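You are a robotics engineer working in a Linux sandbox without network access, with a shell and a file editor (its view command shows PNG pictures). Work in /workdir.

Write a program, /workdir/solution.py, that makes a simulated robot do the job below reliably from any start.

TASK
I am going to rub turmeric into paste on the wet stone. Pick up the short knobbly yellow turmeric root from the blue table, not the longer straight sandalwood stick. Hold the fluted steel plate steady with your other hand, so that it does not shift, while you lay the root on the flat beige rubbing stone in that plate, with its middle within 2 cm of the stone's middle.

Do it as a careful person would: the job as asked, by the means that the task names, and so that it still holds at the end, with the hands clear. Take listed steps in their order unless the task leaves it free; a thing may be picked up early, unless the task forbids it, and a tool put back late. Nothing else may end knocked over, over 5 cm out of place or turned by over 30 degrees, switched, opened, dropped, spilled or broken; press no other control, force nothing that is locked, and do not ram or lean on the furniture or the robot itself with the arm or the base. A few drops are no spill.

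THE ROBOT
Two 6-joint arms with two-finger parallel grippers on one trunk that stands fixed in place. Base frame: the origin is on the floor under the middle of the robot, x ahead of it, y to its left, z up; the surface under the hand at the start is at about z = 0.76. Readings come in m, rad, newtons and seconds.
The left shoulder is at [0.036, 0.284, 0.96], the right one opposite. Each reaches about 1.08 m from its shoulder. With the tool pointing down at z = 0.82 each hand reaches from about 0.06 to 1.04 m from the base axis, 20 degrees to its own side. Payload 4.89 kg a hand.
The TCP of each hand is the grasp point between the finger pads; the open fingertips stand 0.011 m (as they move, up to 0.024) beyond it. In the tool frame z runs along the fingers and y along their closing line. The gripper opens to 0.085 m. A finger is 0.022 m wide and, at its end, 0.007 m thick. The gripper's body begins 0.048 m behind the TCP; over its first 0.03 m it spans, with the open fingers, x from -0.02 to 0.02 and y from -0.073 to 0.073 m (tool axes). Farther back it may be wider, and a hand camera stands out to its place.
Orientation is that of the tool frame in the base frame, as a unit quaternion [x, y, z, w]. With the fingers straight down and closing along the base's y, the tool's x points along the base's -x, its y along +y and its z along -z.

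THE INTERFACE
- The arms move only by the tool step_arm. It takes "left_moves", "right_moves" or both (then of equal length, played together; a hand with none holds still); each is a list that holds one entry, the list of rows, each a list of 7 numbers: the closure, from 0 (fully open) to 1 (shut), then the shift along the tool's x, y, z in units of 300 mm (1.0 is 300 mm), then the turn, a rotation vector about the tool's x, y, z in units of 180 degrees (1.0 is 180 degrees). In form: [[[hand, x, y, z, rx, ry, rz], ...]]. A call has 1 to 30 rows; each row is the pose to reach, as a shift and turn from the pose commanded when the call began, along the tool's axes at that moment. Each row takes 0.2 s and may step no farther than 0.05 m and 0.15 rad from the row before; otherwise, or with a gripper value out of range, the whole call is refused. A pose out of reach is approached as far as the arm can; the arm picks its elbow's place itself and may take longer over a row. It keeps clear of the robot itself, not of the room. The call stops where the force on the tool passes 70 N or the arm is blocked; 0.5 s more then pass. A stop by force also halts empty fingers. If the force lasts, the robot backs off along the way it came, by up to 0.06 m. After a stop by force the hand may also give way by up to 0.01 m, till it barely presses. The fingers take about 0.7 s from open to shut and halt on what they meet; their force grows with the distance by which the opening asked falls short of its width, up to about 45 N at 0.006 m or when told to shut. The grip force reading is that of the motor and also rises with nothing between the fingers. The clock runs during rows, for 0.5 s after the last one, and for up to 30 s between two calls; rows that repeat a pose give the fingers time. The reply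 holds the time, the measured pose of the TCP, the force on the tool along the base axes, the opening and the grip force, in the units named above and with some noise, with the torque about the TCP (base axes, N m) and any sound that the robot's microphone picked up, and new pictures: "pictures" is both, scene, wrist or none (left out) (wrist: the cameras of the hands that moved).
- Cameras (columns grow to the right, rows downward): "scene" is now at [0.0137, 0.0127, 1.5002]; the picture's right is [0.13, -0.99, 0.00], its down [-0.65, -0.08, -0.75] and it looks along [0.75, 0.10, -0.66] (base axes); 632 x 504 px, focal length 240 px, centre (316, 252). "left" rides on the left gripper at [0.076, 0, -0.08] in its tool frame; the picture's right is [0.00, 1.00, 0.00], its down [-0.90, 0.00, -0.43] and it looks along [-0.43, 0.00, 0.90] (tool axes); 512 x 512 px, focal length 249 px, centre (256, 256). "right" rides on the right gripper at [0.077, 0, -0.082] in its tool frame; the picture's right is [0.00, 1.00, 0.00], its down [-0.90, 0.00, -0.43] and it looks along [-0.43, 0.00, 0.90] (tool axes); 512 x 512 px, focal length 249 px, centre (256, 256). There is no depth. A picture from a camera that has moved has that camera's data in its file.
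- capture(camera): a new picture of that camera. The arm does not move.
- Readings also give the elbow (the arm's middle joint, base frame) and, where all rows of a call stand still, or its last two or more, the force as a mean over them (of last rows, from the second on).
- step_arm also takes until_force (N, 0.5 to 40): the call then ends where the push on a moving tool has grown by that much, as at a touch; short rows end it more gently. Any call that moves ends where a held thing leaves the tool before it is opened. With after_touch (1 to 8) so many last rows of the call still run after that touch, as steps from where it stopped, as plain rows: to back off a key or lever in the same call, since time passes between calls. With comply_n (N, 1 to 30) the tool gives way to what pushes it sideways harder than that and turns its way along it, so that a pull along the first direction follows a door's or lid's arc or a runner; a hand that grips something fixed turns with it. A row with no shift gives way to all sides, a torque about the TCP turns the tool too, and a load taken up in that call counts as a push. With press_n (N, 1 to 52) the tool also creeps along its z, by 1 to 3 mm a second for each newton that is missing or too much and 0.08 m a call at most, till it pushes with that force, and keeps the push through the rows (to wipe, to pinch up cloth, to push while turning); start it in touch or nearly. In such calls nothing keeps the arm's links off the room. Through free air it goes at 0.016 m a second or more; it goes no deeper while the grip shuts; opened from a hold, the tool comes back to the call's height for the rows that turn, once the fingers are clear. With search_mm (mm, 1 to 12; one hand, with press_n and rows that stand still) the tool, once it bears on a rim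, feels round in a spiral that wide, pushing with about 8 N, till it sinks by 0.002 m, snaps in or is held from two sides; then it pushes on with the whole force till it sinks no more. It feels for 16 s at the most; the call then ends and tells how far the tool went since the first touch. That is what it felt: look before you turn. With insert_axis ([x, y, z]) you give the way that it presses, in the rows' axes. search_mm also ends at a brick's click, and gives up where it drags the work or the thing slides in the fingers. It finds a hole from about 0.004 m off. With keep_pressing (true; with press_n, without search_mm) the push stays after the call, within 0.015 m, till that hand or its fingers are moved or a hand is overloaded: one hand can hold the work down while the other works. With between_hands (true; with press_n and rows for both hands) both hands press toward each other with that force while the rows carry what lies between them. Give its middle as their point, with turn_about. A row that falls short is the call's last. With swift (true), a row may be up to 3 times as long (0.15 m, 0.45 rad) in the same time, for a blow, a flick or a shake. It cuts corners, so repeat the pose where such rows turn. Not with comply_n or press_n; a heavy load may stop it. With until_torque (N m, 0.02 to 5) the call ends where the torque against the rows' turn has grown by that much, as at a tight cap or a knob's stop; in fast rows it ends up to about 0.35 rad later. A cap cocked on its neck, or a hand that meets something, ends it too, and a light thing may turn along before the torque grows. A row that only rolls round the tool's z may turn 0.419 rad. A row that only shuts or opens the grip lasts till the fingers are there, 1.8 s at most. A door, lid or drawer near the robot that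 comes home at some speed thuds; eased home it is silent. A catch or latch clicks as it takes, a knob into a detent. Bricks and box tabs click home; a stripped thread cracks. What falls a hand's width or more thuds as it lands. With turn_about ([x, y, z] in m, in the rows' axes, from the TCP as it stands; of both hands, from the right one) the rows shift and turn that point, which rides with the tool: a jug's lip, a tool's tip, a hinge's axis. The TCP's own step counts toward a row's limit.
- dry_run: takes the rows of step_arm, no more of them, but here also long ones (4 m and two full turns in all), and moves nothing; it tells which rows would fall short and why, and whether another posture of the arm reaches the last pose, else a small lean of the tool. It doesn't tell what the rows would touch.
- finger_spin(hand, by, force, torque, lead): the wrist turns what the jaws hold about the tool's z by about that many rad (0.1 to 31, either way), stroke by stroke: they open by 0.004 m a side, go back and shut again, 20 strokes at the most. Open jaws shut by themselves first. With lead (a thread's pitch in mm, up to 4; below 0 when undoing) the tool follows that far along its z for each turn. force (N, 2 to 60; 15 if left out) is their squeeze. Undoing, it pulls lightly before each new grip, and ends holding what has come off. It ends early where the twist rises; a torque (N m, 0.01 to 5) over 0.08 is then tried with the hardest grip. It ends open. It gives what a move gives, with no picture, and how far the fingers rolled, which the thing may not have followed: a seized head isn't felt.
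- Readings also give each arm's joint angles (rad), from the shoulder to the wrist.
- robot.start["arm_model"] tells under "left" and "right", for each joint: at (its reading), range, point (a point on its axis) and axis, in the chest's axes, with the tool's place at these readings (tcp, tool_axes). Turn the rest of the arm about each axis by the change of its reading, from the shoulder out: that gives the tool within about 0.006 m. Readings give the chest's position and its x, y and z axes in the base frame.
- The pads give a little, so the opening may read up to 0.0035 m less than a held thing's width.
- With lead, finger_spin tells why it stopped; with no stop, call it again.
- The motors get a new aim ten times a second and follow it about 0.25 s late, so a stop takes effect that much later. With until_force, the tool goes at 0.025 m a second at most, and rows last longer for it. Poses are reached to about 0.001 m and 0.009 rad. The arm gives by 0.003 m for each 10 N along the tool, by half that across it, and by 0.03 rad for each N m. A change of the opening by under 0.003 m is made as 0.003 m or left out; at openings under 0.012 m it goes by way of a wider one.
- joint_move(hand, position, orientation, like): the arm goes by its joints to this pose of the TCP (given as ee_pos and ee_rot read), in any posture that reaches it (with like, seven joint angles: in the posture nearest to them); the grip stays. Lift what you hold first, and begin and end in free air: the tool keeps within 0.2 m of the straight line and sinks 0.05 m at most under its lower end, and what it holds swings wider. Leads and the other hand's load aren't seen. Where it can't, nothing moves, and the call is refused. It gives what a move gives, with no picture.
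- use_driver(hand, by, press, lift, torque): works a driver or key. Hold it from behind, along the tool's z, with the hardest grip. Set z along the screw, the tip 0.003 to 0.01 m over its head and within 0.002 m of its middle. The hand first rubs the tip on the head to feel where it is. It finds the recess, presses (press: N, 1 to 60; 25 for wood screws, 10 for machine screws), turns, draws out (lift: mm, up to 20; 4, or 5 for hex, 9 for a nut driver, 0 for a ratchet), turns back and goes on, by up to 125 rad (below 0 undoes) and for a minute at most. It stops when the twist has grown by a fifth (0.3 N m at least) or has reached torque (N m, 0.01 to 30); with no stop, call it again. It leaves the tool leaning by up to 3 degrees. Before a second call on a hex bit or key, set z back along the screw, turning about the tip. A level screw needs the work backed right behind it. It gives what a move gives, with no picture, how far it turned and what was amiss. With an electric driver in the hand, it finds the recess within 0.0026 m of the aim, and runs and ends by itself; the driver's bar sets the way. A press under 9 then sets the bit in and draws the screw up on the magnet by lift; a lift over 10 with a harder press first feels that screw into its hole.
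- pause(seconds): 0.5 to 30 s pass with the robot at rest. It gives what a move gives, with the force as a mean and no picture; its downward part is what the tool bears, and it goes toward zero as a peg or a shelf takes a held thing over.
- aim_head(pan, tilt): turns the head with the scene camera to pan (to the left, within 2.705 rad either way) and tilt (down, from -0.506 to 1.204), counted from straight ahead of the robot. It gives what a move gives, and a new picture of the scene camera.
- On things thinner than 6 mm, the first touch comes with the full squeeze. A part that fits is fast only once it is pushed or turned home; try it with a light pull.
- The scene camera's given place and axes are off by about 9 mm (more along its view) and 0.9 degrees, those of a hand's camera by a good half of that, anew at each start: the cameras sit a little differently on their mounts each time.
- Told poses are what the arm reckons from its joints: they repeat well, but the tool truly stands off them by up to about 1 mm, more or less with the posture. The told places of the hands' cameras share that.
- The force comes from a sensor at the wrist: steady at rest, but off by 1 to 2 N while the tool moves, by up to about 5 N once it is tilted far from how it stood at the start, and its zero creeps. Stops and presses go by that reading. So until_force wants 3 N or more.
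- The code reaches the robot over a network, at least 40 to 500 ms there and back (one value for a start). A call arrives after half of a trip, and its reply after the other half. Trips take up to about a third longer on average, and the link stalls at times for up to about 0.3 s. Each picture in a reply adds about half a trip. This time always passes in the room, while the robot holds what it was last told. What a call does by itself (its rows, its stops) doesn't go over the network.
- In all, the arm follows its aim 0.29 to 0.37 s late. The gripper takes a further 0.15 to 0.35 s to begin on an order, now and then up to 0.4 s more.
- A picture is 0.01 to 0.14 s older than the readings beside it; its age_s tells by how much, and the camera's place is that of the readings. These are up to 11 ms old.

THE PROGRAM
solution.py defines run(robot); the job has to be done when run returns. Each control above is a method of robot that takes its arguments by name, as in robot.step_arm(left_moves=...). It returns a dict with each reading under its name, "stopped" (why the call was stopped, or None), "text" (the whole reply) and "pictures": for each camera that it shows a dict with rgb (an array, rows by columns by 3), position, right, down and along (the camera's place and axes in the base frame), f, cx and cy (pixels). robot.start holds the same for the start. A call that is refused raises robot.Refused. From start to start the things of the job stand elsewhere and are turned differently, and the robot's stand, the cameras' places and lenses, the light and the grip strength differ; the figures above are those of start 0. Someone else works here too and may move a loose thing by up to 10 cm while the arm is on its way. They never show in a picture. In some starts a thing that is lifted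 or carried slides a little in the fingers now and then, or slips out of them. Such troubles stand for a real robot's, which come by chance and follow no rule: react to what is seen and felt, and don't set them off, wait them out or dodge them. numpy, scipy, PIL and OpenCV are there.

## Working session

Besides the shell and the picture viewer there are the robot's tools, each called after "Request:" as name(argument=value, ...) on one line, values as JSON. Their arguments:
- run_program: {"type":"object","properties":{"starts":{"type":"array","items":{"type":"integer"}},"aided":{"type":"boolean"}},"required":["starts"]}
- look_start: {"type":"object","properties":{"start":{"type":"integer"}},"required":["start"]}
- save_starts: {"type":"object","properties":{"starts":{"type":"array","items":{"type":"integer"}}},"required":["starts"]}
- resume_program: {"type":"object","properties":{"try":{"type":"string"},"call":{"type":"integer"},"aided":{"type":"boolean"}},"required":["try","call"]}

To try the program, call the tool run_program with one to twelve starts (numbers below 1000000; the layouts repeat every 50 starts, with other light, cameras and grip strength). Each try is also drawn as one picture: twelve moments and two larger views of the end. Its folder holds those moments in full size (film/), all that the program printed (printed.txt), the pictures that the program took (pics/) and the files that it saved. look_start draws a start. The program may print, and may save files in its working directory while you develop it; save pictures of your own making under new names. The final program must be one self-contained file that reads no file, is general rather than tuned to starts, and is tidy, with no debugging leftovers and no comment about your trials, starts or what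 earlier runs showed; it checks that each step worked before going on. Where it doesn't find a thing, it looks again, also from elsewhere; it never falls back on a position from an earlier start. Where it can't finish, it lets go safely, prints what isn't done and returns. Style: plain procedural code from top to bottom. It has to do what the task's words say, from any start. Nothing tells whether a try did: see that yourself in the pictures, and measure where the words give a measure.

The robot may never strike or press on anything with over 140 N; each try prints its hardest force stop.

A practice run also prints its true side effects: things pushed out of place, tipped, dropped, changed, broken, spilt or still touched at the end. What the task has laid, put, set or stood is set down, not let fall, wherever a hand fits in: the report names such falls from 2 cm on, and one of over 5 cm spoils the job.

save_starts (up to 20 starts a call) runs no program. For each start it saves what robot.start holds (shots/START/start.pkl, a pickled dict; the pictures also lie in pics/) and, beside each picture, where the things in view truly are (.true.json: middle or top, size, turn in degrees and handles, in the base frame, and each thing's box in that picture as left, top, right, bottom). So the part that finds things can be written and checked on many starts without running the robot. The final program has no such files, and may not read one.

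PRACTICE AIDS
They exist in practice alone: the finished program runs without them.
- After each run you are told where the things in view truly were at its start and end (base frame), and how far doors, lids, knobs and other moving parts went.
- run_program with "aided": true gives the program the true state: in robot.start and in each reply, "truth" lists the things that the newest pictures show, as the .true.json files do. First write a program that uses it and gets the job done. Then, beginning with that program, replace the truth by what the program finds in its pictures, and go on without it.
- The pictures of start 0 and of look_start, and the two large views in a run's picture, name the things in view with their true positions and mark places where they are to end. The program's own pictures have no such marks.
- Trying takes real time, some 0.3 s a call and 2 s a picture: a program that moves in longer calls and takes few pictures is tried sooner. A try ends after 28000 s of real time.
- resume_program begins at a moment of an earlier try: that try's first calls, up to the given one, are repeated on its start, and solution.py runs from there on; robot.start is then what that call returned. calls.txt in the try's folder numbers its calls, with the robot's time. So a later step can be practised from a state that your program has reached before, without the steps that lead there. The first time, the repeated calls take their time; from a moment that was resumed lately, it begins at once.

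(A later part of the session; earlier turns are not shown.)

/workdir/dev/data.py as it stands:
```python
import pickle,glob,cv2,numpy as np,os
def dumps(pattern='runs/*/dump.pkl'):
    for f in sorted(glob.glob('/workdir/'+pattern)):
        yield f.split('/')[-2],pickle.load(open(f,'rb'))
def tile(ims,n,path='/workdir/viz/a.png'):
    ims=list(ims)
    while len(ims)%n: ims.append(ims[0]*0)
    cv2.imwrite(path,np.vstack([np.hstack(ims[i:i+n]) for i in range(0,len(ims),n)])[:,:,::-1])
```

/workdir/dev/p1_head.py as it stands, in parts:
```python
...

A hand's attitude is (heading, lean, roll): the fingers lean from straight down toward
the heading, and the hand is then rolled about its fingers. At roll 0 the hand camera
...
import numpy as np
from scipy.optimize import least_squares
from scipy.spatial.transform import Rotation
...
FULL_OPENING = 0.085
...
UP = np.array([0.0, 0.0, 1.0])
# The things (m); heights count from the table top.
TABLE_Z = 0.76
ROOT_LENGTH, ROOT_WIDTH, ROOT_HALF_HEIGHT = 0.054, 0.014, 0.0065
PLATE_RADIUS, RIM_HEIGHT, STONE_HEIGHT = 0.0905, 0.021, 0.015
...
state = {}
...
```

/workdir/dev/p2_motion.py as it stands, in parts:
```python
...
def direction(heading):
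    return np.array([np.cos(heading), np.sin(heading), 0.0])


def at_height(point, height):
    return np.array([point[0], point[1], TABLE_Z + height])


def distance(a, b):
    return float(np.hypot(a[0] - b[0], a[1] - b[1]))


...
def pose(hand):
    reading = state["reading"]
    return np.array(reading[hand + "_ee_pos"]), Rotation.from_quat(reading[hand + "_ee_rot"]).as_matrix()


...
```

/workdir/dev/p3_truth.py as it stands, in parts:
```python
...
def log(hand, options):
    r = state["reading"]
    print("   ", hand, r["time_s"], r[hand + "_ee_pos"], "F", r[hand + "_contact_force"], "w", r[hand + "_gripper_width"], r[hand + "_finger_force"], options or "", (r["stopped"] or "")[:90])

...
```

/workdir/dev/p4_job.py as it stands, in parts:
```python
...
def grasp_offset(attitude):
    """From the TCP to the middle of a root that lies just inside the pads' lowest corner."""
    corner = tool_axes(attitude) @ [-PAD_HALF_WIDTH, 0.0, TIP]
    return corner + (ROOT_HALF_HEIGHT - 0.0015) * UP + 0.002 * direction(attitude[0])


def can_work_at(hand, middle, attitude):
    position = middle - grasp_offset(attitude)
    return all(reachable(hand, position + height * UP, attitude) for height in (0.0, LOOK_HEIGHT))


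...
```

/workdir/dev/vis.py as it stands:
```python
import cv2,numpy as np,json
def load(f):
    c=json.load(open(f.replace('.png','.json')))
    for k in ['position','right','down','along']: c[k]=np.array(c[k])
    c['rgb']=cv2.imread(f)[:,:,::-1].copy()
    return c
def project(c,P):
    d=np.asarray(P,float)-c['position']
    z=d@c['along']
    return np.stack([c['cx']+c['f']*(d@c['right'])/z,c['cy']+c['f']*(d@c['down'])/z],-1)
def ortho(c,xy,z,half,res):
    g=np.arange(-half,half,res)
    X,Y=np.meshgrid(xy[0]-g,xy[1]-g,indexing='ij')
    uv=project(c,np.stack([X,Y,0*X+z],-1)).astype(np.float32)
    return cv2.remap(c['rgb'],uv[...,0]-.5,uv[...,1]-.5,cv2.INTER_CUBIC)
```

View /workdir/viz/a.png

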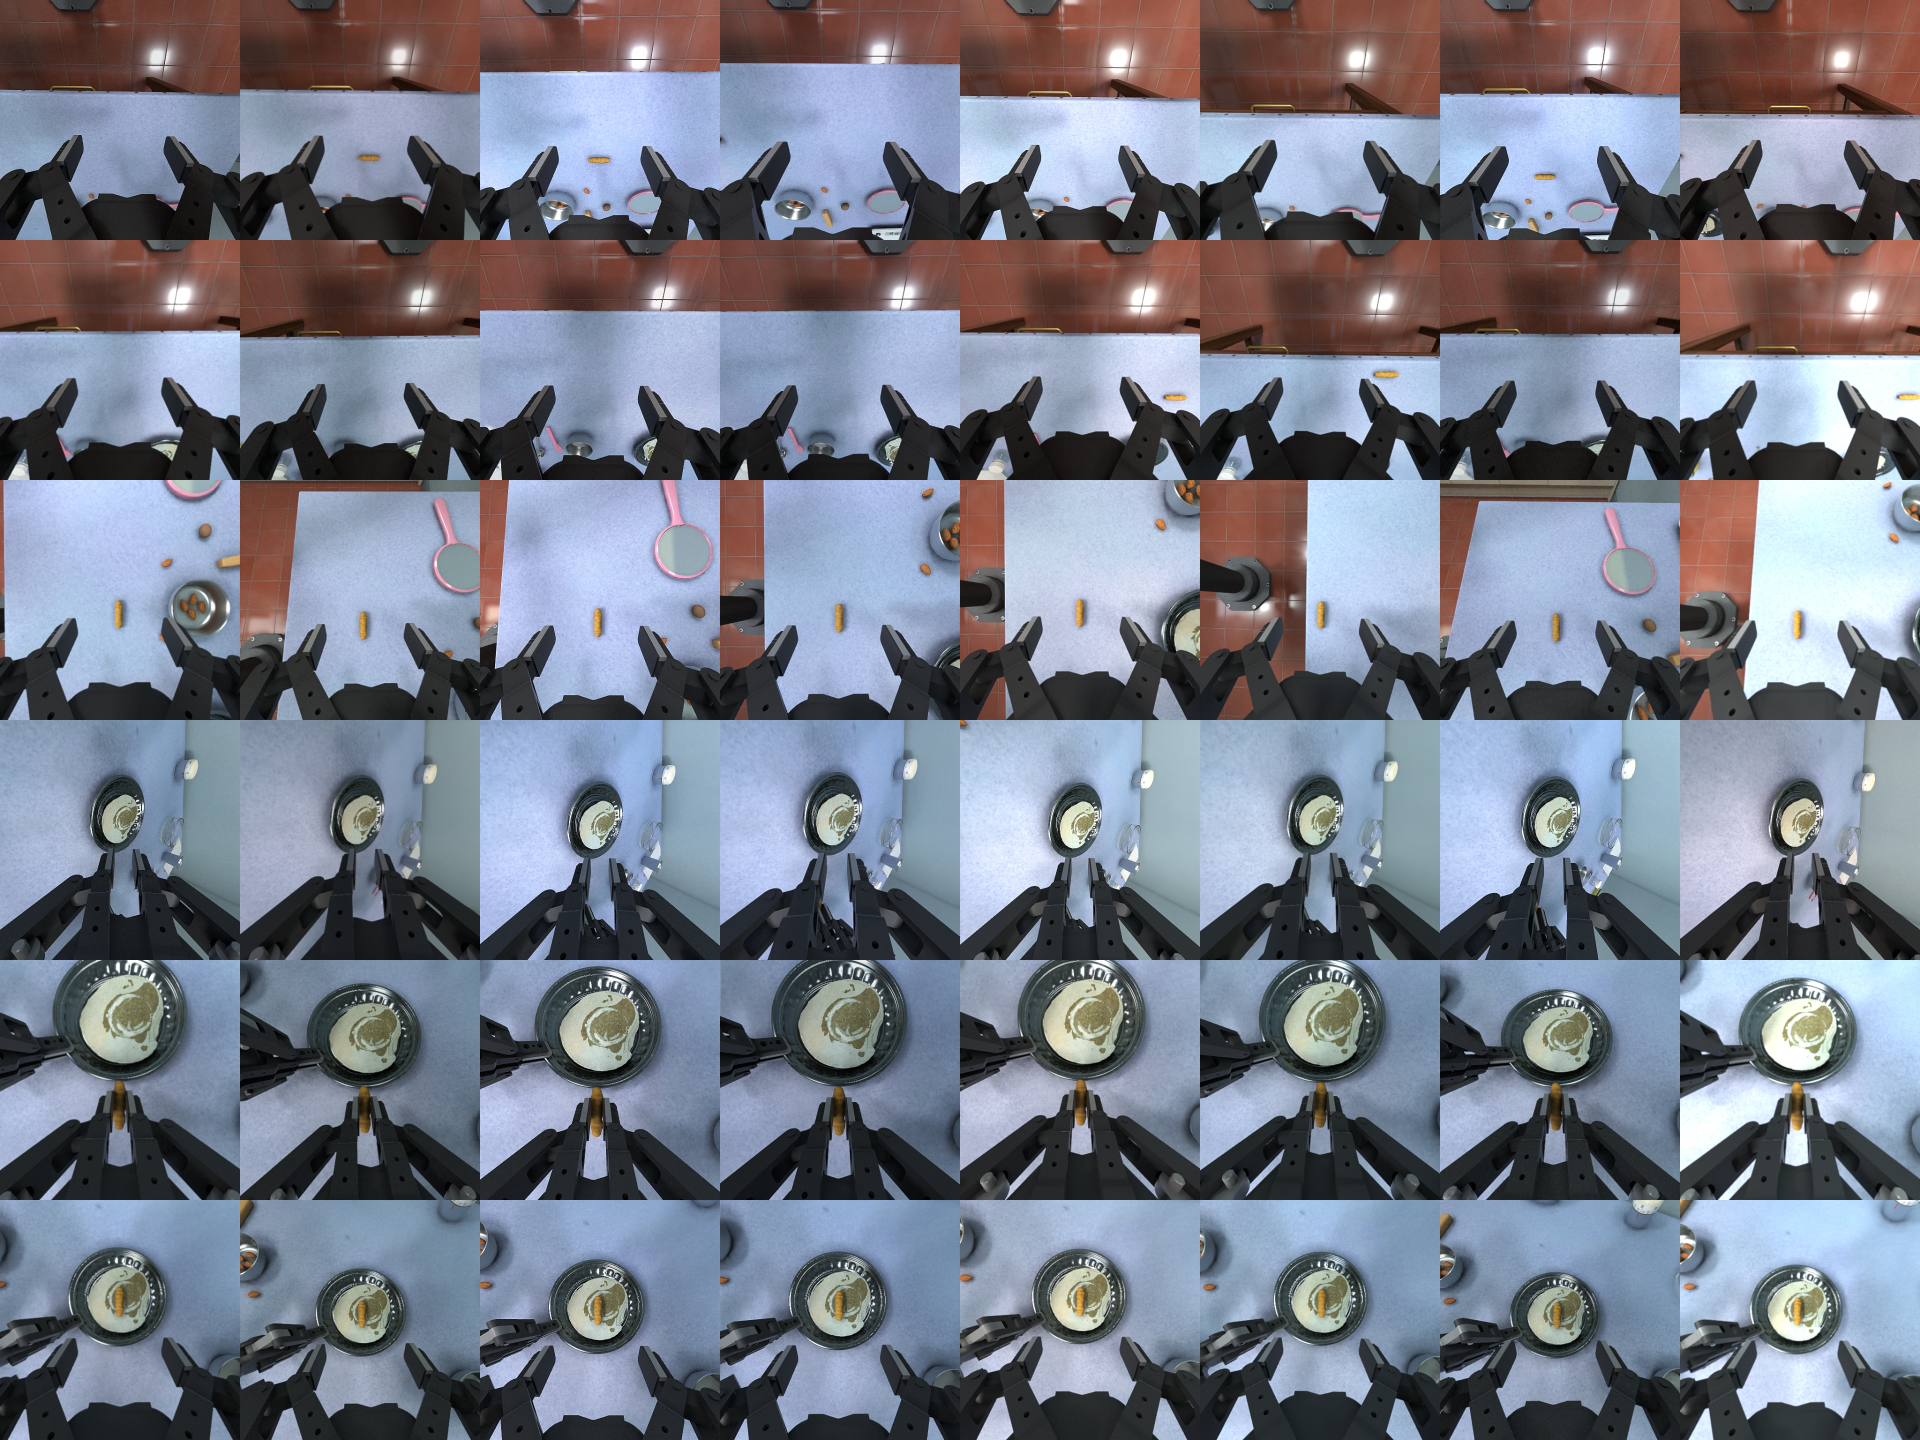

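```bash
cd /workdir; cat > dev/col.py <<'E'
import sys;sys.path.insert(0,'dev')
from data import *
from vis import project
def px(p,P,r=2):
    u,v=project(p,P); u=int(u);v=int(v)
    if not(r<=u<p['rgb'].shape[1]-r and r<=v<p['rgb'].shape[0]-r): return None
    return np.median(p['rgb'][v-r:v+r+1,u-r:u+r+1].reshape(-1,3),0)
def hs(c):
    h=cv2.cvtColor(np.uint8([[c]]),cv2.COLOR_RGB2HSV_FULL)[0,0]; return (int(h[0]*360/256),round(h[1]/255,2),int(h[2]))
np.set_printoptions(legacy='1.25')
for n,D in dumps():
    p=[x for x in D if x['tag']=='stone'][0]
    rgb=cv2.GaussianBlur(p['rgb'],(0,0),1.5).reshape(-1,3)
    hsv=cv2.cvtColor(rgb[None],cv2.COLOR_RGB2HSV_FULL)[0].astype(float)
    tb=np.median(rgb[(rgb[:,2]>100)&(rgb[:,2]>rgb[:,0])],0)
    S=np.array(p['truth']['rubbing stone']['top'])
    q=[x for x in D if x['tag']=='laid'][0]
    r=[x for x in D if x['tag']=='root0.09'][0]
    root=px(q,q['truth']['turmeric root']['centre'],2)
    root2=px(r,r['truth']['turmeric root']['centre'],2)
    print(n,'table',hs(tb),'wet',hs(px(p,S+[0.05,-0.01,0],6)),hs(px(p,S+[0.02,-0.005,0],6)),'dry',hs(px(p,S+[-0.02,0.035,0],6)),'steel',hs(px(p,S+[0.0,-0.064,0],3)),'root',hs(root),hs(root2),'floor',hs(D[1]['rgb'][60:100,150:200].reshape(-1,3).mean(0)))
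E
python3 dev/col.py; python3 -c "
import sys;sys.path.insert(0,'dev')
from data import *
from vis import *
ims=[]
for n,D in dumps('runs/010*/dump.pkl'):
    p=[x for x in D if x['tag']=='survey'][0]
    ims.append(ortho(p,(0.9,0.1),0.767,0.48,0.002))
tile(ims,4)"
```

```text
Traceback (most recent call last):
  File "/workdir/dev/col.py", line 21, in <module>
    print(n,'table',hs(tb),'wet',hs(px(p,S+[0.05,-0.01,0],6)),hs(px(p,S+[0.02,-0.005,0],6)),'dry',hs(px(p,S+[-0.02,0.035,0],6)),'steel',hs(px(p,S+[0.0,-0.064,0],3)),'root',hs(root),hs(root2),'floor',hs(D[1]['rgb'][60:100,150:200].reshape(-1,3).mean(0)))
                    ~~^^^^
  File "/workdir/dev/col.py", line 9, in hs
    h=cv2.cvtColor(np.uint8([[c]]),cv2.COLOR_RGB2HSV_FULL)[0,0]; return (int(h[0]*360/256),round(h[1]/255,2),int(h[2]))
                                                                             ~~~~^~~~
OverflowError: Python integer 360 out of bounds for uint8
```

View /workdir/viz/a.png

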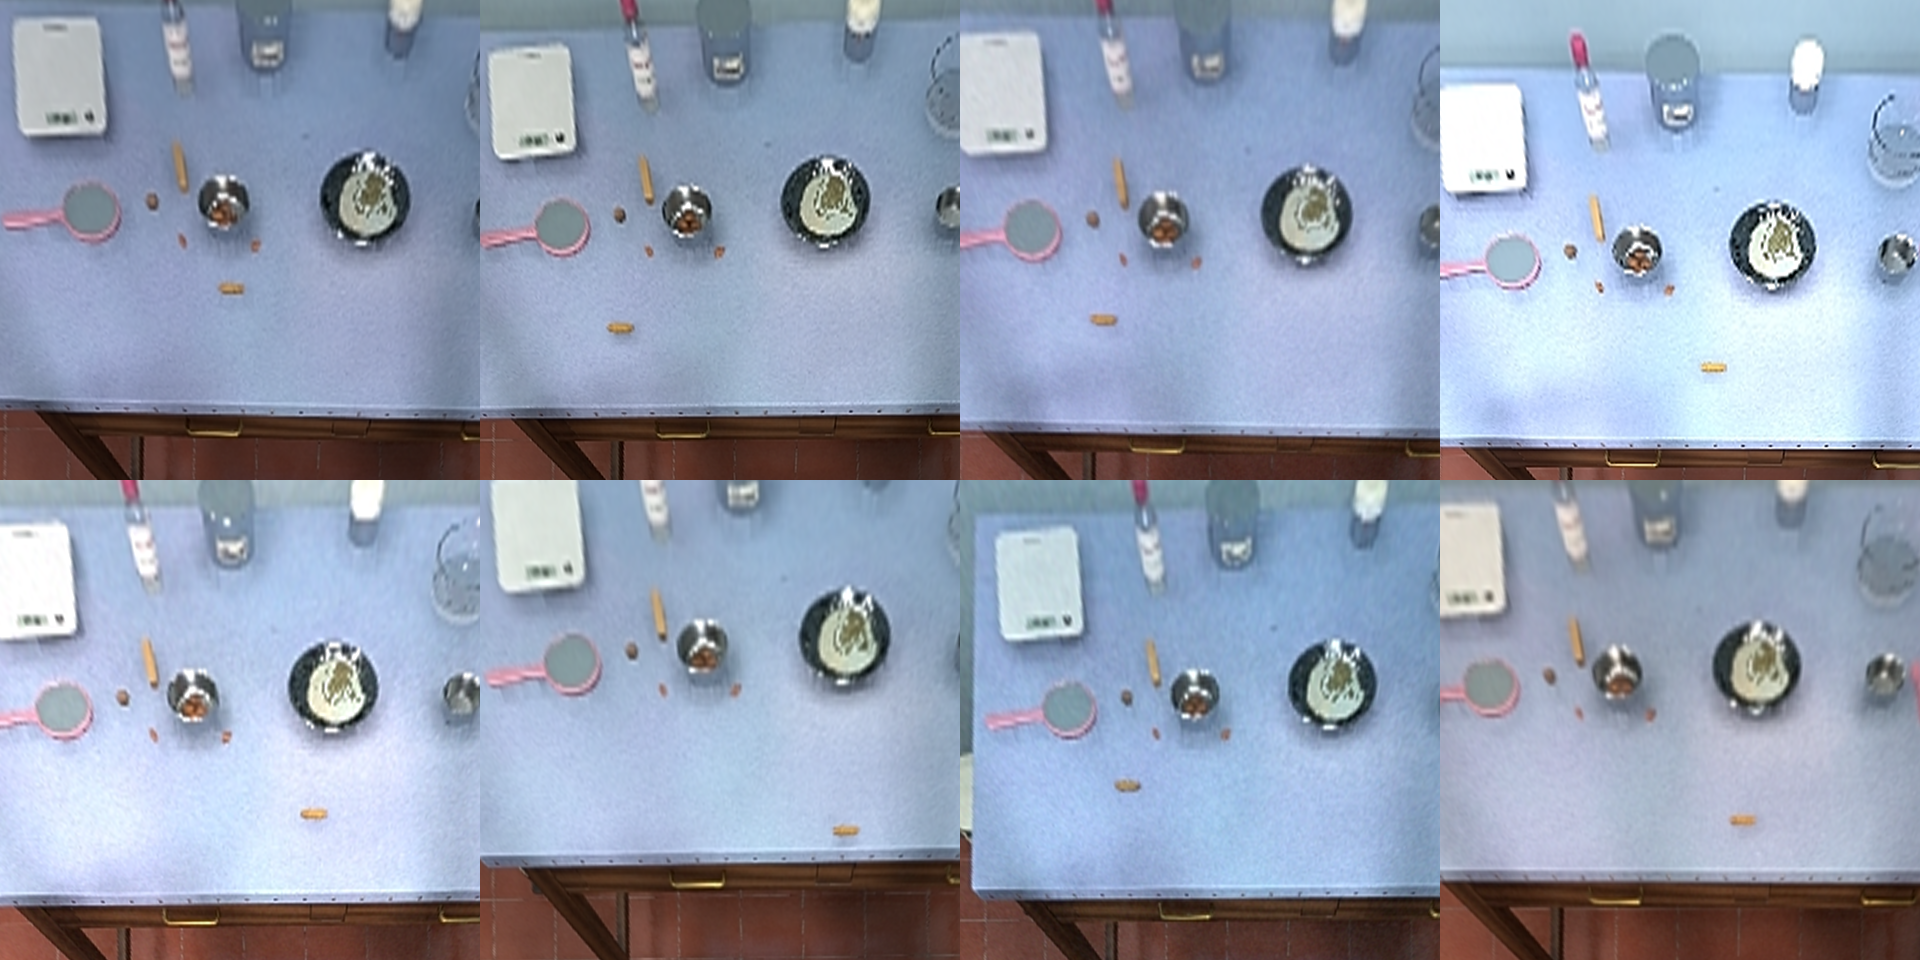

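```bash
cd /workdir; sed -i 's/h=cv2.cvtColor(np.uint8(\[\[c\]\]),cv2.COLOR_RGB2HSV_FULL)\[0,0\];/h=cv2.cvtColor(np.uint8([[c]]),cv2.COLOR_RGB2HSV_FULL)[0,0].astype(float);/' dev/col.py; python3 dev/col.py
```

```text
005_start0 table (219, 0.11, 155) wet (45, 0.44, 124) (46, 0.43, 121) dry (43, 0.24, 206) steel (111, 0.11, 65) root (35, 0.72, 188) (35, 0.71, 199) floor (14, 0.55, 136)
010_start1 table (213, 0.25, 174) wet (56, 0.31, 121) (60, 0.27, 116) dry (70, 0.11, 210) steel (180, 0.18, 57) root (37, 0.65, 179) (39, 0.65, 190) floor (12, 0.45, 97)
010_start11 table (209, 0.25, 153) wet (54, 0.33, 99) (56, 0.33, 107) dry (74, 0.13, 152) steel (185, 0.22, 54) root (36, 0.64, 158) (37, 0.61, 196) floor (14, 0.51, 79)
010_start16 table (217, 0.25, 180) wet (53, 0.29, 117) (53, 0.29, 122) dry (74, 0.08, 205) steel (191, 0.23, 48) root (36, 0.65, 162) (36, 0.65, 170) floor (11, 0.49, 96)
010_start2 table (216, 0.27, 158) wet (57, 0.28, 101) (60, 0.27, 100) dry (90, 0.08, 178) steel (191, 0.24, 47) root (37, 0.65, 166) (39, 0.64, 183) floor (9, 0.47, 88)
010_start3 table (217, 0.2, 185) wet (49, 0.36, 133) (47, 0.35, 134) dry (50, 0.15, 215) steel (172, 0.13, 70) root (37, 0.68, 217) (36, 0.67, 222) floor (12, 0.52, 100)
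010_start4 table (213, 0.25, 172) wet (60, 0.28, 120) (60, 0.3, 124) dry (81, 0.12, 190) steel (180, 0.21, 52) root (40, 0.67, 201) (39, 0.65, 232) floor (14, 0.46, 96)
010_start6 table (213, 0.27, 181) wet (56, 0.31, 108) (61, 0.29, 115) dry (80, 0.11, 198) steel (188, 0.24, 58) root (39, 0.69, 108) (37, 0.65, 127) floor (12, 0.49, 83)
010_start7 table (213, 0.23, 246) wet (56, 0.32, 167) (57, 0.3, 174) dry (64, 0.1, 255) steel (174, 0.16, 77) root (37, 0.67, 162) (36, 0.62, 157) floor (14, 0.47, 119)
```

Request:
save_starts(starts=[50,51,52,53,54,55,56,57,58,59,60,61,62,63,64,65,66,67,68,69])

```text
shots/50: start.pkl, pics/000_scene.true.json, pics/000_right.true.json, pics/000_left.true.json
shots/51: start.pkl, pics/000_scene.true.json, pics/000_right.true.json, pics/000_left.true.json
shots/52: start.pkl, pics/000_scene.true.json, pics/000_right.true.json, pics/000_left.true.json
shots/53: start.pkl, pics/000_scene.true.json, pics/000_right.true.json, pics/000_left.true.json
shots/54: start.pkl, pics/000_scene.true.json, pics/000_right.true.json, pics/000_left.true.json
shots/55: start.pkl, pics/000_scene.true.json, pics/000_right.true.json, pics/000_left.true.json
shots/56: start.pkl, pics/000_scene.true.json, pics/000_right.true.json, pics/000_left.true.json
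shots/57: start.pkl, pics/000_scene.true.json, pics/000_right.true.json, pics/000_left.true.json
shots/58: start.pkl, pics/000_scene.true.json, pics/000_right.true.json, pics/000_left.true.json
shots/59: start.pkl, pics/000_scene.true.json, pics/000_right.true.json, pics/000_left.true.json
shots/60: start.pkl, pics/000_scene.true.json, pics/000_right.true.json, pics/000_left.true.json
shots/61: start.pkl, pics/000_scene.true.json, pics/000_right.true.json, pics/000_left.true.json
shots/62: start.pkl, pics/000_scene.true.json, pics/000_right.true.json, pics/000_left.true.json
shots/63: start.pkl, pics/000_scene.true.json, pics/000_right.true.json, pics/000_left.true.json
shots/64: start.pkl, pics/000_scene.true.json, pics/000_right.true.json, pics/000_left.true.json
shots/65: start.pkl, pics/000_scene.true.json, pics/000_right.true.json, pics/000_left.true.json
shots/66: start.pkl, pics/000_scene.true.json, pics/000_right.true.json, pics/000_left.true.json
shots/67: start.pkl, pics/000_scene.true.json, pics/000_right.true.json, pics/000_left.true.json
shots/68: start.pkl, pics/000_scene.true.json, pics/000_right.true.json, pics/000_left.true.json
shots/69: start.pkl, pics/000_scene.true.json, pics/000_right.true.json, pics/000_left.true.json
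```

```bash
cd /workdir; sed -i 's/^from scipy.optimize import least_squares/from scipy import ndimage\nfrom scipy.optimize import least_squares/' dev/p1_head.py; sed -i 's/^TABLE_Z = 0.76/TABLE_Z = 0.76\nTABLE_COLOUR = np.array([0.76, 0.87, 1.0], np.float32)/' dev/p1_head.py
cat > dev/p3_see.py <<'E'
# ---------------------------------------------------------------- seeing

def look(camera):
    """A new picture; a hand camera's place is corrected by its calibration."""
    picture = dict(state["robot"].capture(camera=camera)["pictures"][camera])
    if camera in state["mount"]:
        picture["position"] = picture["position"] + pose(camera)[1] @ state["mount"][camera]
    return picture


def project(picture, points):
    """Columns and rows, counted from the first pixel's centre; far off for points behind."""
    rays = points - picture["position"]
    depth = np.maximum(rays @ picture["along"], 1e-6)
    return np.stack([picture["cx"] - 0.5 + picture["f"] * (rays @ picture["right"]) / depth,
                     picture["cy"] - 0.5 + picture["f"] * (rays @ picture["down"]) / depth], axis=-1)


def sample(image, pixels):
    pixels = np.clip(pixels, -10, 5000).astype(np.float32)
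    return cv2.remap(image, pixels[..., 0], pixels[..., 1], cv2.INTER_LINEAR)


def grid(middle, half, step):
    """Points of a level square, as rows along x and columns along y."""
    span = np.arange(-half, half + step / 2, step)
    x, y = np.meshgrid(middle[0] + span, middle[1] + span, indexing="ij")
    return np.stack([x, y, np.full_like(x, middle[2])], axis=-1)


def colours(picture, points):
    """The colours at these points, scaled so that the table has its usual blue; black if unseen."""
    rgb = picture["rgb"].astype(np.float32)
    table = sample(rgb, project(picture, grid(at_height(WORK_MIDDLE, 0.0), 0.45, 0.01))).reshape(-1, 3)
    table = table[(table[:, 2] > 1.02 * table[:, 0]) & (table[:, 2] > 60) & (table[:, 2] < 252)]
    usual = np.median(table, axis=0) if len(table) > 20 else TABLE_COLOUR * 200
    return sample(rgb, project(picture, points)) * (TABLE_COLOUR / usual)


def is_table(rgb):
    red, green, blue = np.moveaxis(rgb, -1, 0)
    return (blue > 0.55) & ((red < 0.92 * blue) | (blue > 1.1)) & (green < 1.2 * blue)


def mount_error(picture, position, axes):
    """How far a hand camera sits from its told place (tool axes), from the open pads' outline."""
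    inner, outer, front, back, end = FULL_OPENING / 2, FULL_OPENING / 2 + 0.007, 0.011, -0.011, 0.011
    edges = [((back, inner, end - 0.035), (back, inner, end - 0.007)),
             ((back + 0.005, inner, end), (front - 0.004, inner, end)),
             ((front, inner + 0.0015, end), (front, outer - 0.001, end)),
             ((front, outer, end - 0.002), (front, outer, end - 0.008))]
    points, normals = [], []
    for side in (1, -1):
        for ends in np.array(edges) * [1, side, 1]:
            ends = position + ends @ axes.T
            along = np.diff(project(picture, ends), axis=0)[0]
            points += list(np.linspace(*ends, 8))
            normals += [side * np.array([-along[1], along[0]]) / np.linalg.norm(along)] * 8
    points, normals = np.array(points), np.array(normals)
    blue = picture["rgb"][..., 2].astype(np.float32)
    best = np.zeros(3)
    for half, gap in ((0.014, 2.5), (0.0021, 1.5), (0.0007, 1.5)):
        span = np.linspace(-half, half, 29 if half > 0.01 else 15)
        shifts = best + np.stack(np.meshgrid(span, span, span), axis=-1).reshape(-1, 3)
        pixels = project(picture, points - (shifts @ axes.T)[:, None])
        outside, inside = sample(blue, pixels + gap * normals), sample(blue, pixels - gap * normals)
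        contrast = (outside - inside) / (outside + 20)
        index = np.argmax(contrast.mean(axis=1))
        best = shifts[index]
    return best if np.mean(contrast[index] > 0.15) > 0.85 else None


def orange_blobs(rgb):
    """Masks of the orange-yellow patches, each cut at half of its own strength."""
    red, green, blue = np.moveaxis(cv2.GaussianBlur(rgb, (0, 0), 0.8), -1, 0)
    orange = np.minimum(1.4 * (red - green), green - blue) / (np.maximum(red, 0.3) + 0.05)
    labels, _ = ndimage.label(orange > 0.03)
    for label, box in enumerate(ndimage.find_objects(labels), start=1):
        patch = np.where(labels[box] == label, orange[box], 0.0)
        if patch.max() < 0.07 or np.count_nonzero(patch) < 40:
            continue
        parts, count = ndimage.label(patch > 0.55 * patch.max() - 0.04)
        for part in range(1, count + 1):
            cells = np.argwhere(parts == part)
            if len(cells) >= 30:
                yield cells + [box[0].start, box[1].start]


def measure(points):
    """Middle, axis angle, length and width of a patch of level points."""
    mean = points.mean(axis=0)
    along = np.linalg.eigh(np.cov((points - mean)[:, :2].T))[1][:, 1]
    angle = np.arctan2(along[1], along[0])
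    low, high = np.percentile((points - mean) @ direction(angle), [1, 99])
    width = 3.6 * np.std((points - mean) @ direction(angle + np.pi / 2))
    return mean + direction(angle) * (low + high) / 2, angle, high - low, width


def find_roots(picture, plate, near=None):
    """Middle and axis angle of whatever looks like the turmeric root, the likeliest first."""
    def patches(middle, half, step):
        points = grid(middle, half, step)
        for cells in orange_blobs(colours(picture, points)):
            yield measure(points[cells[:, 0], cells[:, 1]])

    if near is None:
        shapes = list(patches(at_height(WORK_MIDDLE, ROOT_HALF_HEIGHT), 0.7, 0.002))
    else:
        shapes = list(patches(at_height(near, ROOT_HALF_HEIGHT), 0.16, 0.001))
    in_plate = []
    if plate is not None:
        shapes = [shape for shape in shapes if distance(shape[0], plate) > PLATE_RADIUS]
        in_plate = list(patches(at_height(plate, STONE_HEIGHT + ROOT_HALF_HEIGHT), PLATE_RADIUS + 0.02, 0.001))
        in_plate = [shape for shape in in_plate if distance(shape[0], plate) <= PLATE_RADIUS]

    def lies_free(middle, angle, length, width):
        turns = np.linspace(0, 2 * np.pi, 24, endpoint=False)[:, None]
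        ring = (middle + np.cos(turns) * (length / 2 + 0.010) * direction(angle)
                + np.sin(turns) * (width / 2 + 0.008) * direction(angle + np.pi / 2))
        rgb = colours(picture, ring[None])[0]
        return is_table(rgb).mean() > 0.55 and min(rgb[0].max(), rgb[12].max()) > 0.35

    def root_sized(middle, angle, length, width):
        return 0.040 < length < 0.067 and 0.007 < width < min(0.028, 0.6 * length)

    roots = [shape for shape in shapes if root_sized(*shape) and lies_free(*shape)]
    roots += [shape for shape in in_plate if root_sized(*shape)]
    roots.sort(key=lambda shape: abs(shape[2] - ROOT_LENGTH) + 0.5 * abs(shape[3] - ROOT_WIDTH))
    if DEBUG: print([np.round(r[2:], 4) for r in roots])
    return [shape[:2] for shape in roots]


def find_held_root(picture, hand):
    """The middle of the root between the fingers, or None."""
    expected = pose(hand)[0] + grasp_offset(state["attitude"][hand])
    forward = direction(state["attitude"][hand][0])
    points = grid(expected, 0.06, 0.0005)
    points = points[np.abs((points - expected) @ np.cross(UP, forward)) < 0.012][None]
    red, green, blue = np.moveaxis(colours(picture, points), -1, 0)
    orange = np.minimum(1.4 * (red - green), green - blue) / (red + 0.15) > 0.17
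    if np.count_nonzero(orange) < 500:
        return None
    middle, _, length, _ = measure(points[orange])
    if DEBUG: print(length)
    return middle if 0.035 < length < 0.075 else None


def find_plate(picture, near=None):
    """The rough middle of the plate: a dark ring round something beige, on the blue table."""
    step = 0.005
    points = grid(at_height(WORK_MIDDLE if near is None else near, RIM_HEIGHT), 0.7 if near is None else 0.27, step)
    rgb = colours(picture, points)
    radius = np.linalg.norm(grid(np.zeros(3), 0.125, step), axis=-1)

    def share(mask, inner, outer):
        ring = ((radius >= inner) & (radius <= outer)).astype(np.float32)
        return cv2.filter2D(mask.astype(np.float32), -1, ring / ring.sum(), borderType=cv2.BORDER_CONSTANT)

    score = (share((rgb[..., 2] < 0.55) & (rgb[..., 2] > 0.0), 0.070, 0.087) * share(is_table(rgb), 0.100, 0.125)
             * share(is_beige(rgb), 0.0, 0.042))
    best = np.unravel_index(np.argmax(score), score.shape)
    if DEBUG: print(score[best])
    return points[best] if score[best] > 0.25 else None


def find_rim(picture, near):
    """The plate's exact middle, from a circle fitted to the outer edge of its rim."""
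    middle = find_plate(picture, near)
    if middle is None:
        return None
    turns = np.linspace(0, 2 * np.pi, 120, endpoint=False)
    spokes = np.array([direction(turn) for turn in turns])
    for reach in (0.016, 0.006):
        radii = PLATE_RADIUS + np.arange(-reach - 0.003, reach + 0.003, 0.00025)
        blue = colours(picture, middle + spokes[:, None] * radii[None, :, None])[..., 2]
        step = ndimage.gaussian_filter1d(np.log(blue + 0.1), 3.0, axis=1, order=1)[:, 12:-12]
        index = np.argmax(step, axis=1) + 12
        clear = blue[np.arange(len(turns)), index + 11] > 0.5
        edge = (middle + spokes * radii[index, None])[clear, :2]
        if len(edge) < 40:
            return None
        fit = least_squares(lambda xy: np.linalg.norm(edge - xy, axis=1) - PLATE_RADIUS, middle[:2],
                            loss="cauchy", f_scale=0.001)
        middle = at_height(fit.x, RIM_HEIGHT)
    if DEBUG: print(len(edge), np.count_nonzero(np.abs(fit.fun) < 0.002), np.median(fit.fun)); state["edge"] = edge
    return middle if np.count_nonzero(np.abs(fit.fun) < 0.002) > 45 else None


def is_beige(rgb):
    return rgb[..., 0] - 0.8 * rgb[..., 2] > 0.1


def find_stone(picture, plate):
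    """The middle of the stone's top, or None unless the whole stone is in view."""
    step = 0.001
    points = grid(at_height(plate, STONE_HEIGHT), PLATE_RADIUS, step)
    mask = is_beige(colours(picture, points)) & (np.linalg.norm(points - plate, axis=-1) < PLATE_RADIUS)
    disc = np.linalg.norm(grid(np.zeros(3), 0.006, step), axis=-1) <= 0.006
    labels, count = ndimage.label(ndimage.binary_opening(ndimage.binary_fill_holes(mask), disc))
    if count == 0:
        return None
    largest = labels == 1 + np.argmax(np.bincount(labels.ravel())[1:])
    outline = cv2.moments(cv2.convexHull(np.argwhere(largest).astype(np.int32)))
    if DEBUG: print(outline["m00"], largest.sum())
    if not 0.0085 < outline["m00"] * step ** 2 < 0.0135:
        return None
    return points[0, 0] + step * np.array([outline["m10"], outline["m01"], 0.0]) / outline["m00"]


E
sed -i 's/^ROOT_LENGTH, /WORK_MIDDLE = np.array([0.9, 0.0])\nROOT_LENGTH, /' dev/p1_head.py
cat > dev/lib.py <<'E'
import types
def load(debug=False):
    m=types.ModuleType('m')
    src=''.join(open('/workdir/dev/'+f).read() for f in ['p1_head.py','p2_motion.py','p3_see.py','p4_job.py'])
    exec(compile(src,'m','exec'),m.__dict__); m.DEBUG=debug
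    return m
E
cat > dev/ev1.py <<'E'
import sys,time;sys.path.insert(0,'dev')
from data import *
import lib
from scipy.spatial.transform import Rotation
m=lib.load()
np.set_printoptions(precision=1,suppress=True,legacy='1.25')
for n,D in dumps('runs/010*/dump.pkl'):
    s=n.split('start')[1]
    st=pickle.load(open(f'shots/{s}/start.pkl','rb'))
    out=[]
    for p in D:
        if p['camera']!='scene' and p['opening']>0.08:
            t=time.time();e=m.mount_error(p,*p['pose'])
            out.append((p['camera'][0],p['tag'],None if e is None else e*1000))
    for h in ('left','right'):
        e=m.mount_error(st['pictures'][h],np.array(st[h+'_ee_pos']),Rotation.from_quat(st[h+'_ee_rot']).as_matrix())
        out.append((h[0],'start',None if e is None else e*1000))
    print(n,*[f'{a}{b[:3]}{c}' for a,b,c in sorted(out,key=lambda x:x[0])])
print(time.time()-t)
E
python3 dev/ev1.py
```

```text
010_start1 lcalNone lstaNone rcalNone rrooNone rlaiNone rstaNone
010_start11 lcalNone lstaNone rcalNone rrooNone rlaiNone rstaNone
010_start16 lcalNone lstaNone rcalNone rrooNone rlaiNone rstaNone
010_start2 lcalNone lstaNone rcalNone rrooNone rlaiNone rstaNone
010_start3 lcalNone lstaNone rcalNone rrooNone rlaiNone rstaNone
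010_start4 lcalNone lstaNone rcalNone rrooNone rlaiNone rstaNone
010_start6 lcalNone lstaNone rcalNone rrooNone rlaiNone rstaNone
010_start7 lcalNone lstaNone rcalNone rrooNone rlaiNone rstaNone
0.3312203884124756
```

```bash
cd /workdir; sed -i 's/side \* np.array(\[-along\[1\], along\[0\]\])/side * np.array([along[1], -along[0]])/' dev/p3_see.py; python3 dev/ev1.py
cat > dev/ev2.py <<'E'
import sys,time;sys.path.insert(0,'dev')
from data import *
import lib
m=lib.load()
np.set_printoptions(precision=1,suppress=True,legacy='1.25')
res={}
def add(k,n,v): res.setdefault(k,[]).append((n,v))
for n,D in dumps(sys.argv[1] if len(sys.argv)>1 else 'runs/*/dump.pkl'):
    mount={}
    for p in D:
        p=dict(p); h=p['camera']; T=p['truth']; tag=p['tag']
        if 'told' in p: p['position']=p['told']
        if tag=='calibrate':
            e=m.mount_error(p,*p['pose'])
            if e is not None: mount[h]=e
            continue
        if h in mount: p['position']=p['position']+p['pose'][1]@mount[h]
        R=np.array(T['turmeric root']['centre']);P=m.at_height(T['fluted steel plate']['centre'],m.RIM_HEIGHT);S=np.array(T['rubbing stone']['top'])
        def err(x,t): return None if x is None else (x-t)[:2]*1000
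        if h=='scene':
            pl=m.find_plate(p); add(tag+' plate',n,err(pl,P))
            r=m.find_roots(p,pl); add(tag+' root',n,err(r[0][0] if r else None,R))
            if len(r)>1: print(n,tag,'many',r)
        elif tag.startswith('root') or tag=='laid':
            r=m.find_roots(p,P,R); add(tag+' root',n,err(r[0][0] if r else None,R))
            if r: add(tag+' angle',n,np.array([(np.degrees(r[0][1])-T['turmeric root']['yaw']+90)%180-90]))
            if len(r)>1: print(n,tag,'many',r)
        elif tag.startswith('plate'):
            add(tag,n,err(m.find_rim(p,P+[0.02,0.01,0]),P))
        elif tag=='held':
            from scipy.spatial.transform import Rotation
            m.state['reading']={h+'_ee_pos':p['pose'][0],h+'_ee_rot':Rotation.from_matrix(p['pose'][1]).as_quat()}
            a=p['pose'][1][:,2]; m.state['attitude']={h:(np.arctan2(a[1],a[0]),np.arccos(-a[2]),np.pi)}
            add(tag,n,err(m.find_held_root(p,h),R))
        if tag in('stone','laid'):
            add(tag+' stone',n,err(m.find_stone(p,P),S))
for k,v in res.items():
    ok=np.array([x for n,x in v if x is not None])
    print(k,len(ok),'/',len(v),*(['mean',ok.mean(0),'sd',ok.std(0),'max',np.abs(ok).max(0),v[int(np.argmax([0 if x is None else np.abs(x).max() for n,x in v]))][0]] if len(ok) else []),'MISS',[n for n,x in v if x is None])
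E
python3 dev/ev2.py
```

```text
010_start1 lcal[-3.1 -4.1 -7.4] lsta[-3.1 -4.1 -6.9] rcal[-3.4  1.  -0.8] rrooNone rlaiNone rsta[-3.1  0.6 -0.8]
010_start11 lcal[-6.  -5.7 -3.2] lsta[-5.9 -5.8 -3.3] rcal[ 8.5 -5.3 -6.7] rroo[ 8.7 -6.3 -6.6] rlaiNone rsta[ 8.3 -5.4 -6.7]
010_start16 lcal[5.2 0.5 0.5] lsta[5.2 0.8 0.6] rcal[4.7 2.9 1.4] rroo[4.3 2.7 0.8] rlai[4.2 4.  1.1] rsta[4.6 3.  1.3]
010_start2 lcalNone lstaNone rcal[3.8 0.  1. ] rroo[3.4 0.6 0.4] rlai[ 3.8  1.5 -0.4] rsta[3.8 0.  0.9]
010_start3 lcal[ 8.7  1.  -6.7] lsta[ 9.3  0.9 -6.9] rcal[ 1.1 -2.1 -9.2] rroo[  0.3  -1.1 -10. ] rlai[ 0.9 -0.5 -9.4] rsta[ 0.6 -2.4 -9.6]
010_start4 lcal[-3.8 -0.1  2.4] lsta[-4.3 -0.1  2.3] rcalNone rrooNone rlaiNone rstaNone
010_start6 lcal[-0.9  7.1  7.7] lsta[-0.9  7.3  7.5] rcal[ 3.7  3.7 -5.4] rroo[ 3.7  3.2 -6.1] rlaiNone rsta[ 3.7  3.8 -5.6]
010_start7 lcal[ 0.4 -2.9 -2.5] lsta[ 0.6 -2.9 -3. ] rcal[ 2.   2.2 -3.3] rrooNone rlaiNone rsta[ 2.   2.6 -3.7]
0.361098051071167
005_start0 laid many [(array([ 1. , -0.1,  0.8]), -2.6238443818857866), (array([ 1. , -0.1,  0.8]), -2.8523673494170234)]
010_start11 laid many [(array([ 1. , -0.1,  0.8]), -2.6069586677226626), (array([ 1. , -0.1,  0.8]), -2.8079836916236296)]
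010_start16 laid many [(array([ 0.9, -0.1,  0.8]), -2.5941898486113644), (array([ 0.9, -0.1,  0.8]), -2.8173775388004967)]
010_start3 laid many [(array([ 1. , -0.1,  0.8]), -2.6223265842570274), (array([ 1. , -0.1,  0.8]), -2.8358366697643755)]
survey plate 9 / 9 mean [-14.4   1.6] sd [19.6  9.6] max [45. 16.] 010_start2 MISS []
survey root 7 / 9 mean [-5.7  0.3] sd [16.6 10.2] max [32.1 17.2] 010_start2 MISS ['010_start6', '010_start7']
root0.09 root 9 / 9 mean [-0.5  1.4] sd [1.2 1.5] max [2.3 3.5] 010_start4 MISS []
root0.09 angle 9 / 9 mean [-0.] sd [0.4] max [0.5] 010_start16 MISS []
root0.03 root 9 / 9 mean [-0.3  1.6] sd [1.  1.7] max [1.7 5. ] 010_start4 MISS []
root0.03 angle 9 / 9 mean [-0.4] sd [1.] max [3.] 010_start7 MISS []
plate_far 9 / 9 mean [0.2 4.3] sd [2. 3.] max [ 4.5 11. ] 010_start2 MISS []
plate_near 4 / 9 mean [-6.9  5.8] sd [8.5 3.1] max [21.3  8.7] 005_start0 MISS ['010_start1', '010_start11', '010_start3', '010_start4', '010_start7']
stone stone 9 / 9 mean [7.7 2.8] sd [3.3 2.5] max [12.4  5.2] 010_start6 MISS []
held 9 / 9 mean [1.6 1.7] sd [2.1 1.1] max [6.5 3. ] 010_start4 MISS []
laid root 9 / 9 mean [0.6 1. ] sd [1.1 1.8] max [2.4 2.8] 010_start3 MISS []
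laid angle 9 / 9 mean [-0.5] sd [0.3] max [1.2] 010_start3 MISS []
laid stone 9 / 9 mean [9.9 3.6] sd [3.6 2.5] max [14.6  6.2] 010_start6 MISS []
end plate 9 / 9 mean [-15.8   2.2] sd [20.6  9.6] max [51. 17.] 010_start2 MISS []
end root 9 / 9 mean [-10.8   2.2] sd [21.5 10.1] max [47.5 18.4] 010_start2 MISS []
```

```bash
cd /workdir; sed -i 's/^    return best if np.mean(contrast\[index\]/    if DEBUG: state["fit"] = (pixels[index], contrast[index], best)\n&/' dev/p3_see.py; cat > dev/ev3.py <<'E'
import sys,time;sys.path.insert(0,'dev')
from data import *
import lib
m=lib.load(True)
np.set_printoptions(precision=1,suppress=True,legacy='1.25',linewidth=200)
ims=[]
for n,i in [('010_start2',0),('010_start4',1),('010_start16',1)]:
    D=pickle.load(open(f'runs/{n}/dump.pkl','rb')); p=D[i]
    m.mount_error(p,*p['pose']); px,c,b=m.state['fit']; print(n,b*1000,c.reshape(8,8).mean(1))
    im=cv2.resize(p['rgb'][280:420,100:420],None,fx=4,fy=4,interpolation=cv2.INTER_CUBIC)
    for u,v in px: cv2.circle(im,(int((u-100+.5)*4),int((v-280+.5)*4)),2,(255,0,0),-1)
    ims.append(im)
tile(ims,1)
E
python3 dev/ev3.py
```

```text
010_start2 [-7.5  3.6  8.5] [ 0.6  0.7 -0.   0.3  0.6  0.7  0.   0.3]
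010_start4 [  6.7   0.6 -15.7] [0.5 0.7 0.5 0.5 0.7 0.  0.2 0.2]
010_start16 [4.7 2.9 1.4] [0.7 0.7 0.5 0.5 0.4 0.4 0.6 0.5]
```

View /workdir/viz/a.png

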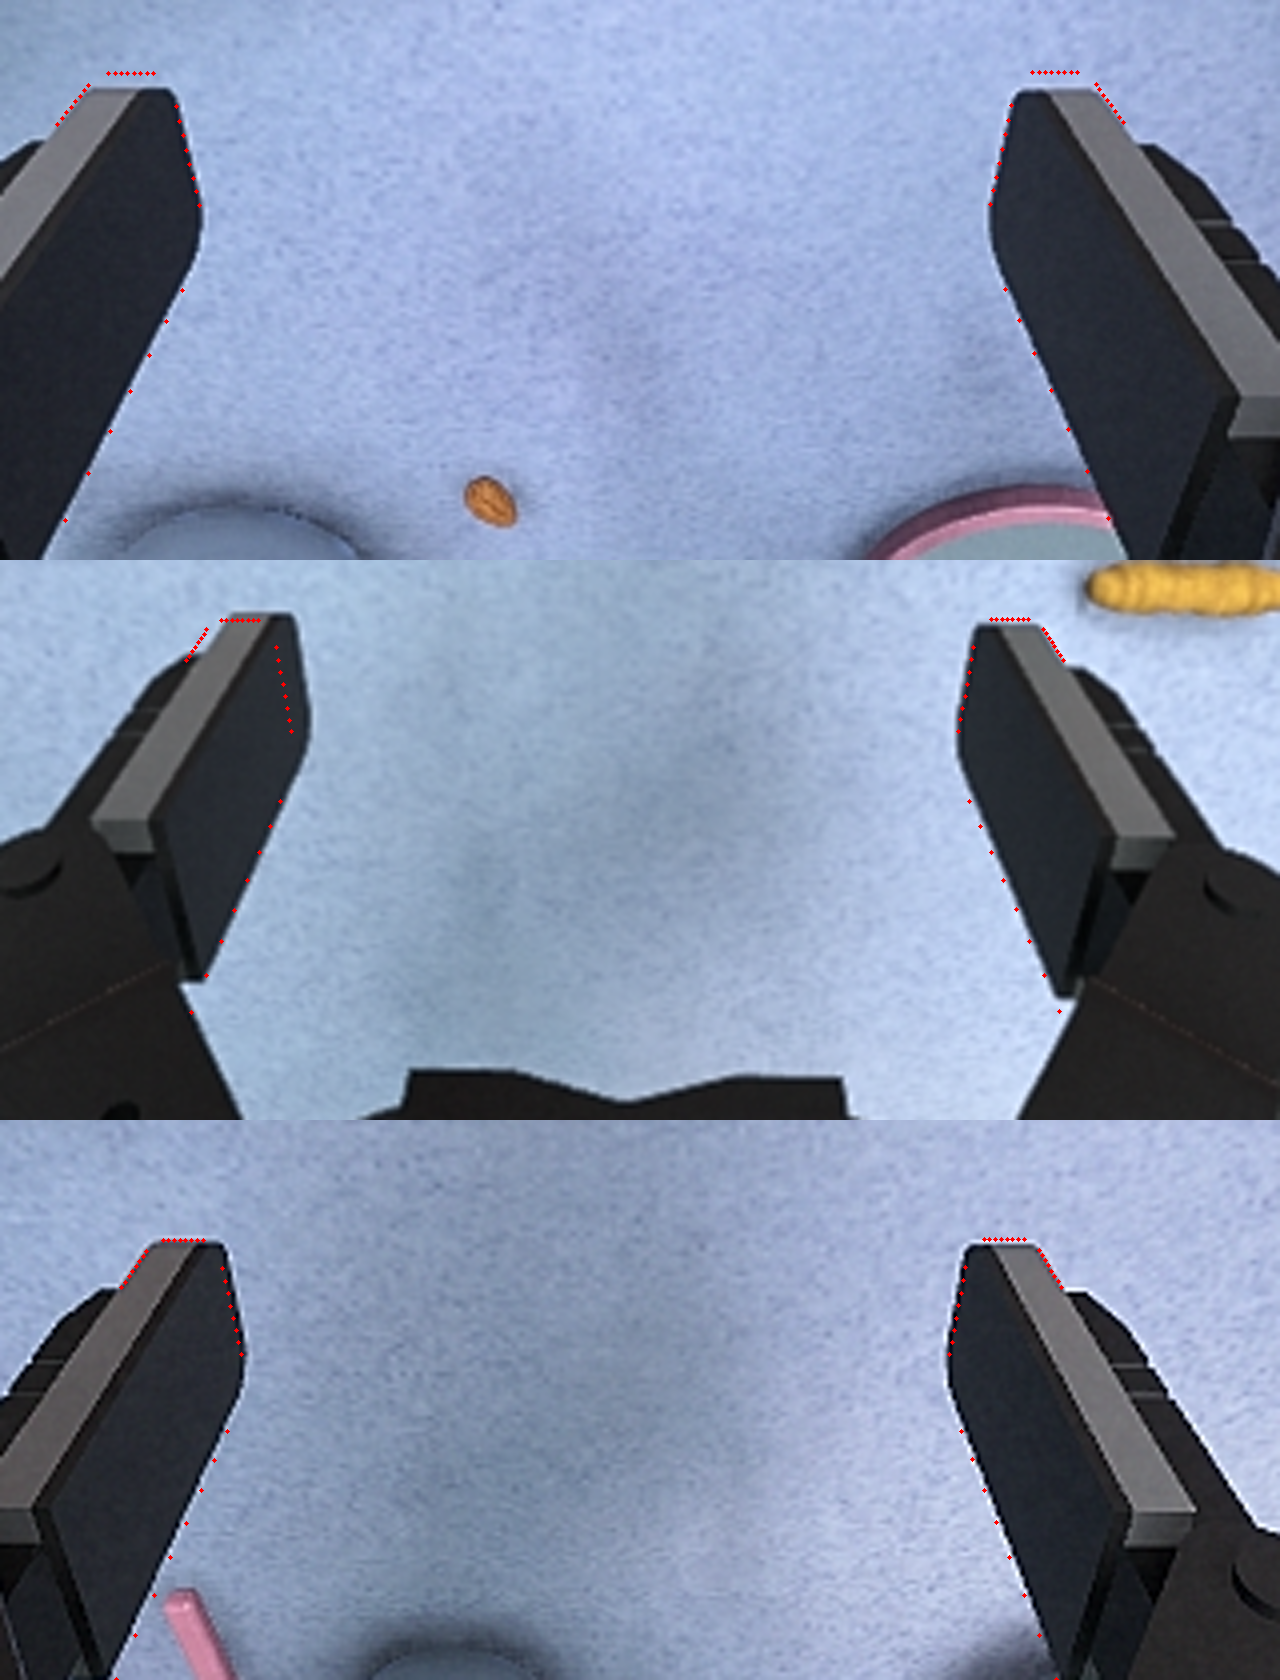

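```bash
cd /workdir; python3 -c "
import sys;sys.path.insert(0,'dev')
from data import *
p=pickle.load(open('runs/010_start16/dump.pkl','rb'))[1]
im=cv2.resize(p['rgb'][280:512,230:512],None,fx=4,fy=4,interpolation=cv2.INTER_CUBIC)
im=(255*(im/255)**0.6).astype(np.uint8)
for u in range(240,512,20): cv2.putText(im,str(u),((u-230)*4-14,12),0,0.45,(255,0,0)); cv2.line(im,((u-230)*4+2,14),((u-230)*4+2,24),(255,0,0))
for v in range(300,512,20): cv2.putText(im,str(v),(0,(v-280)*4+6),0,0.45,(255,0,0))
for u in range(240,512,20):
  for v in range(300,512,20): cv2.circle(im,((u-230)*4+2,(v-280)*4+2),1,(255,0,0),-1)
tile([im],1)"
```

```text
(no output)
```

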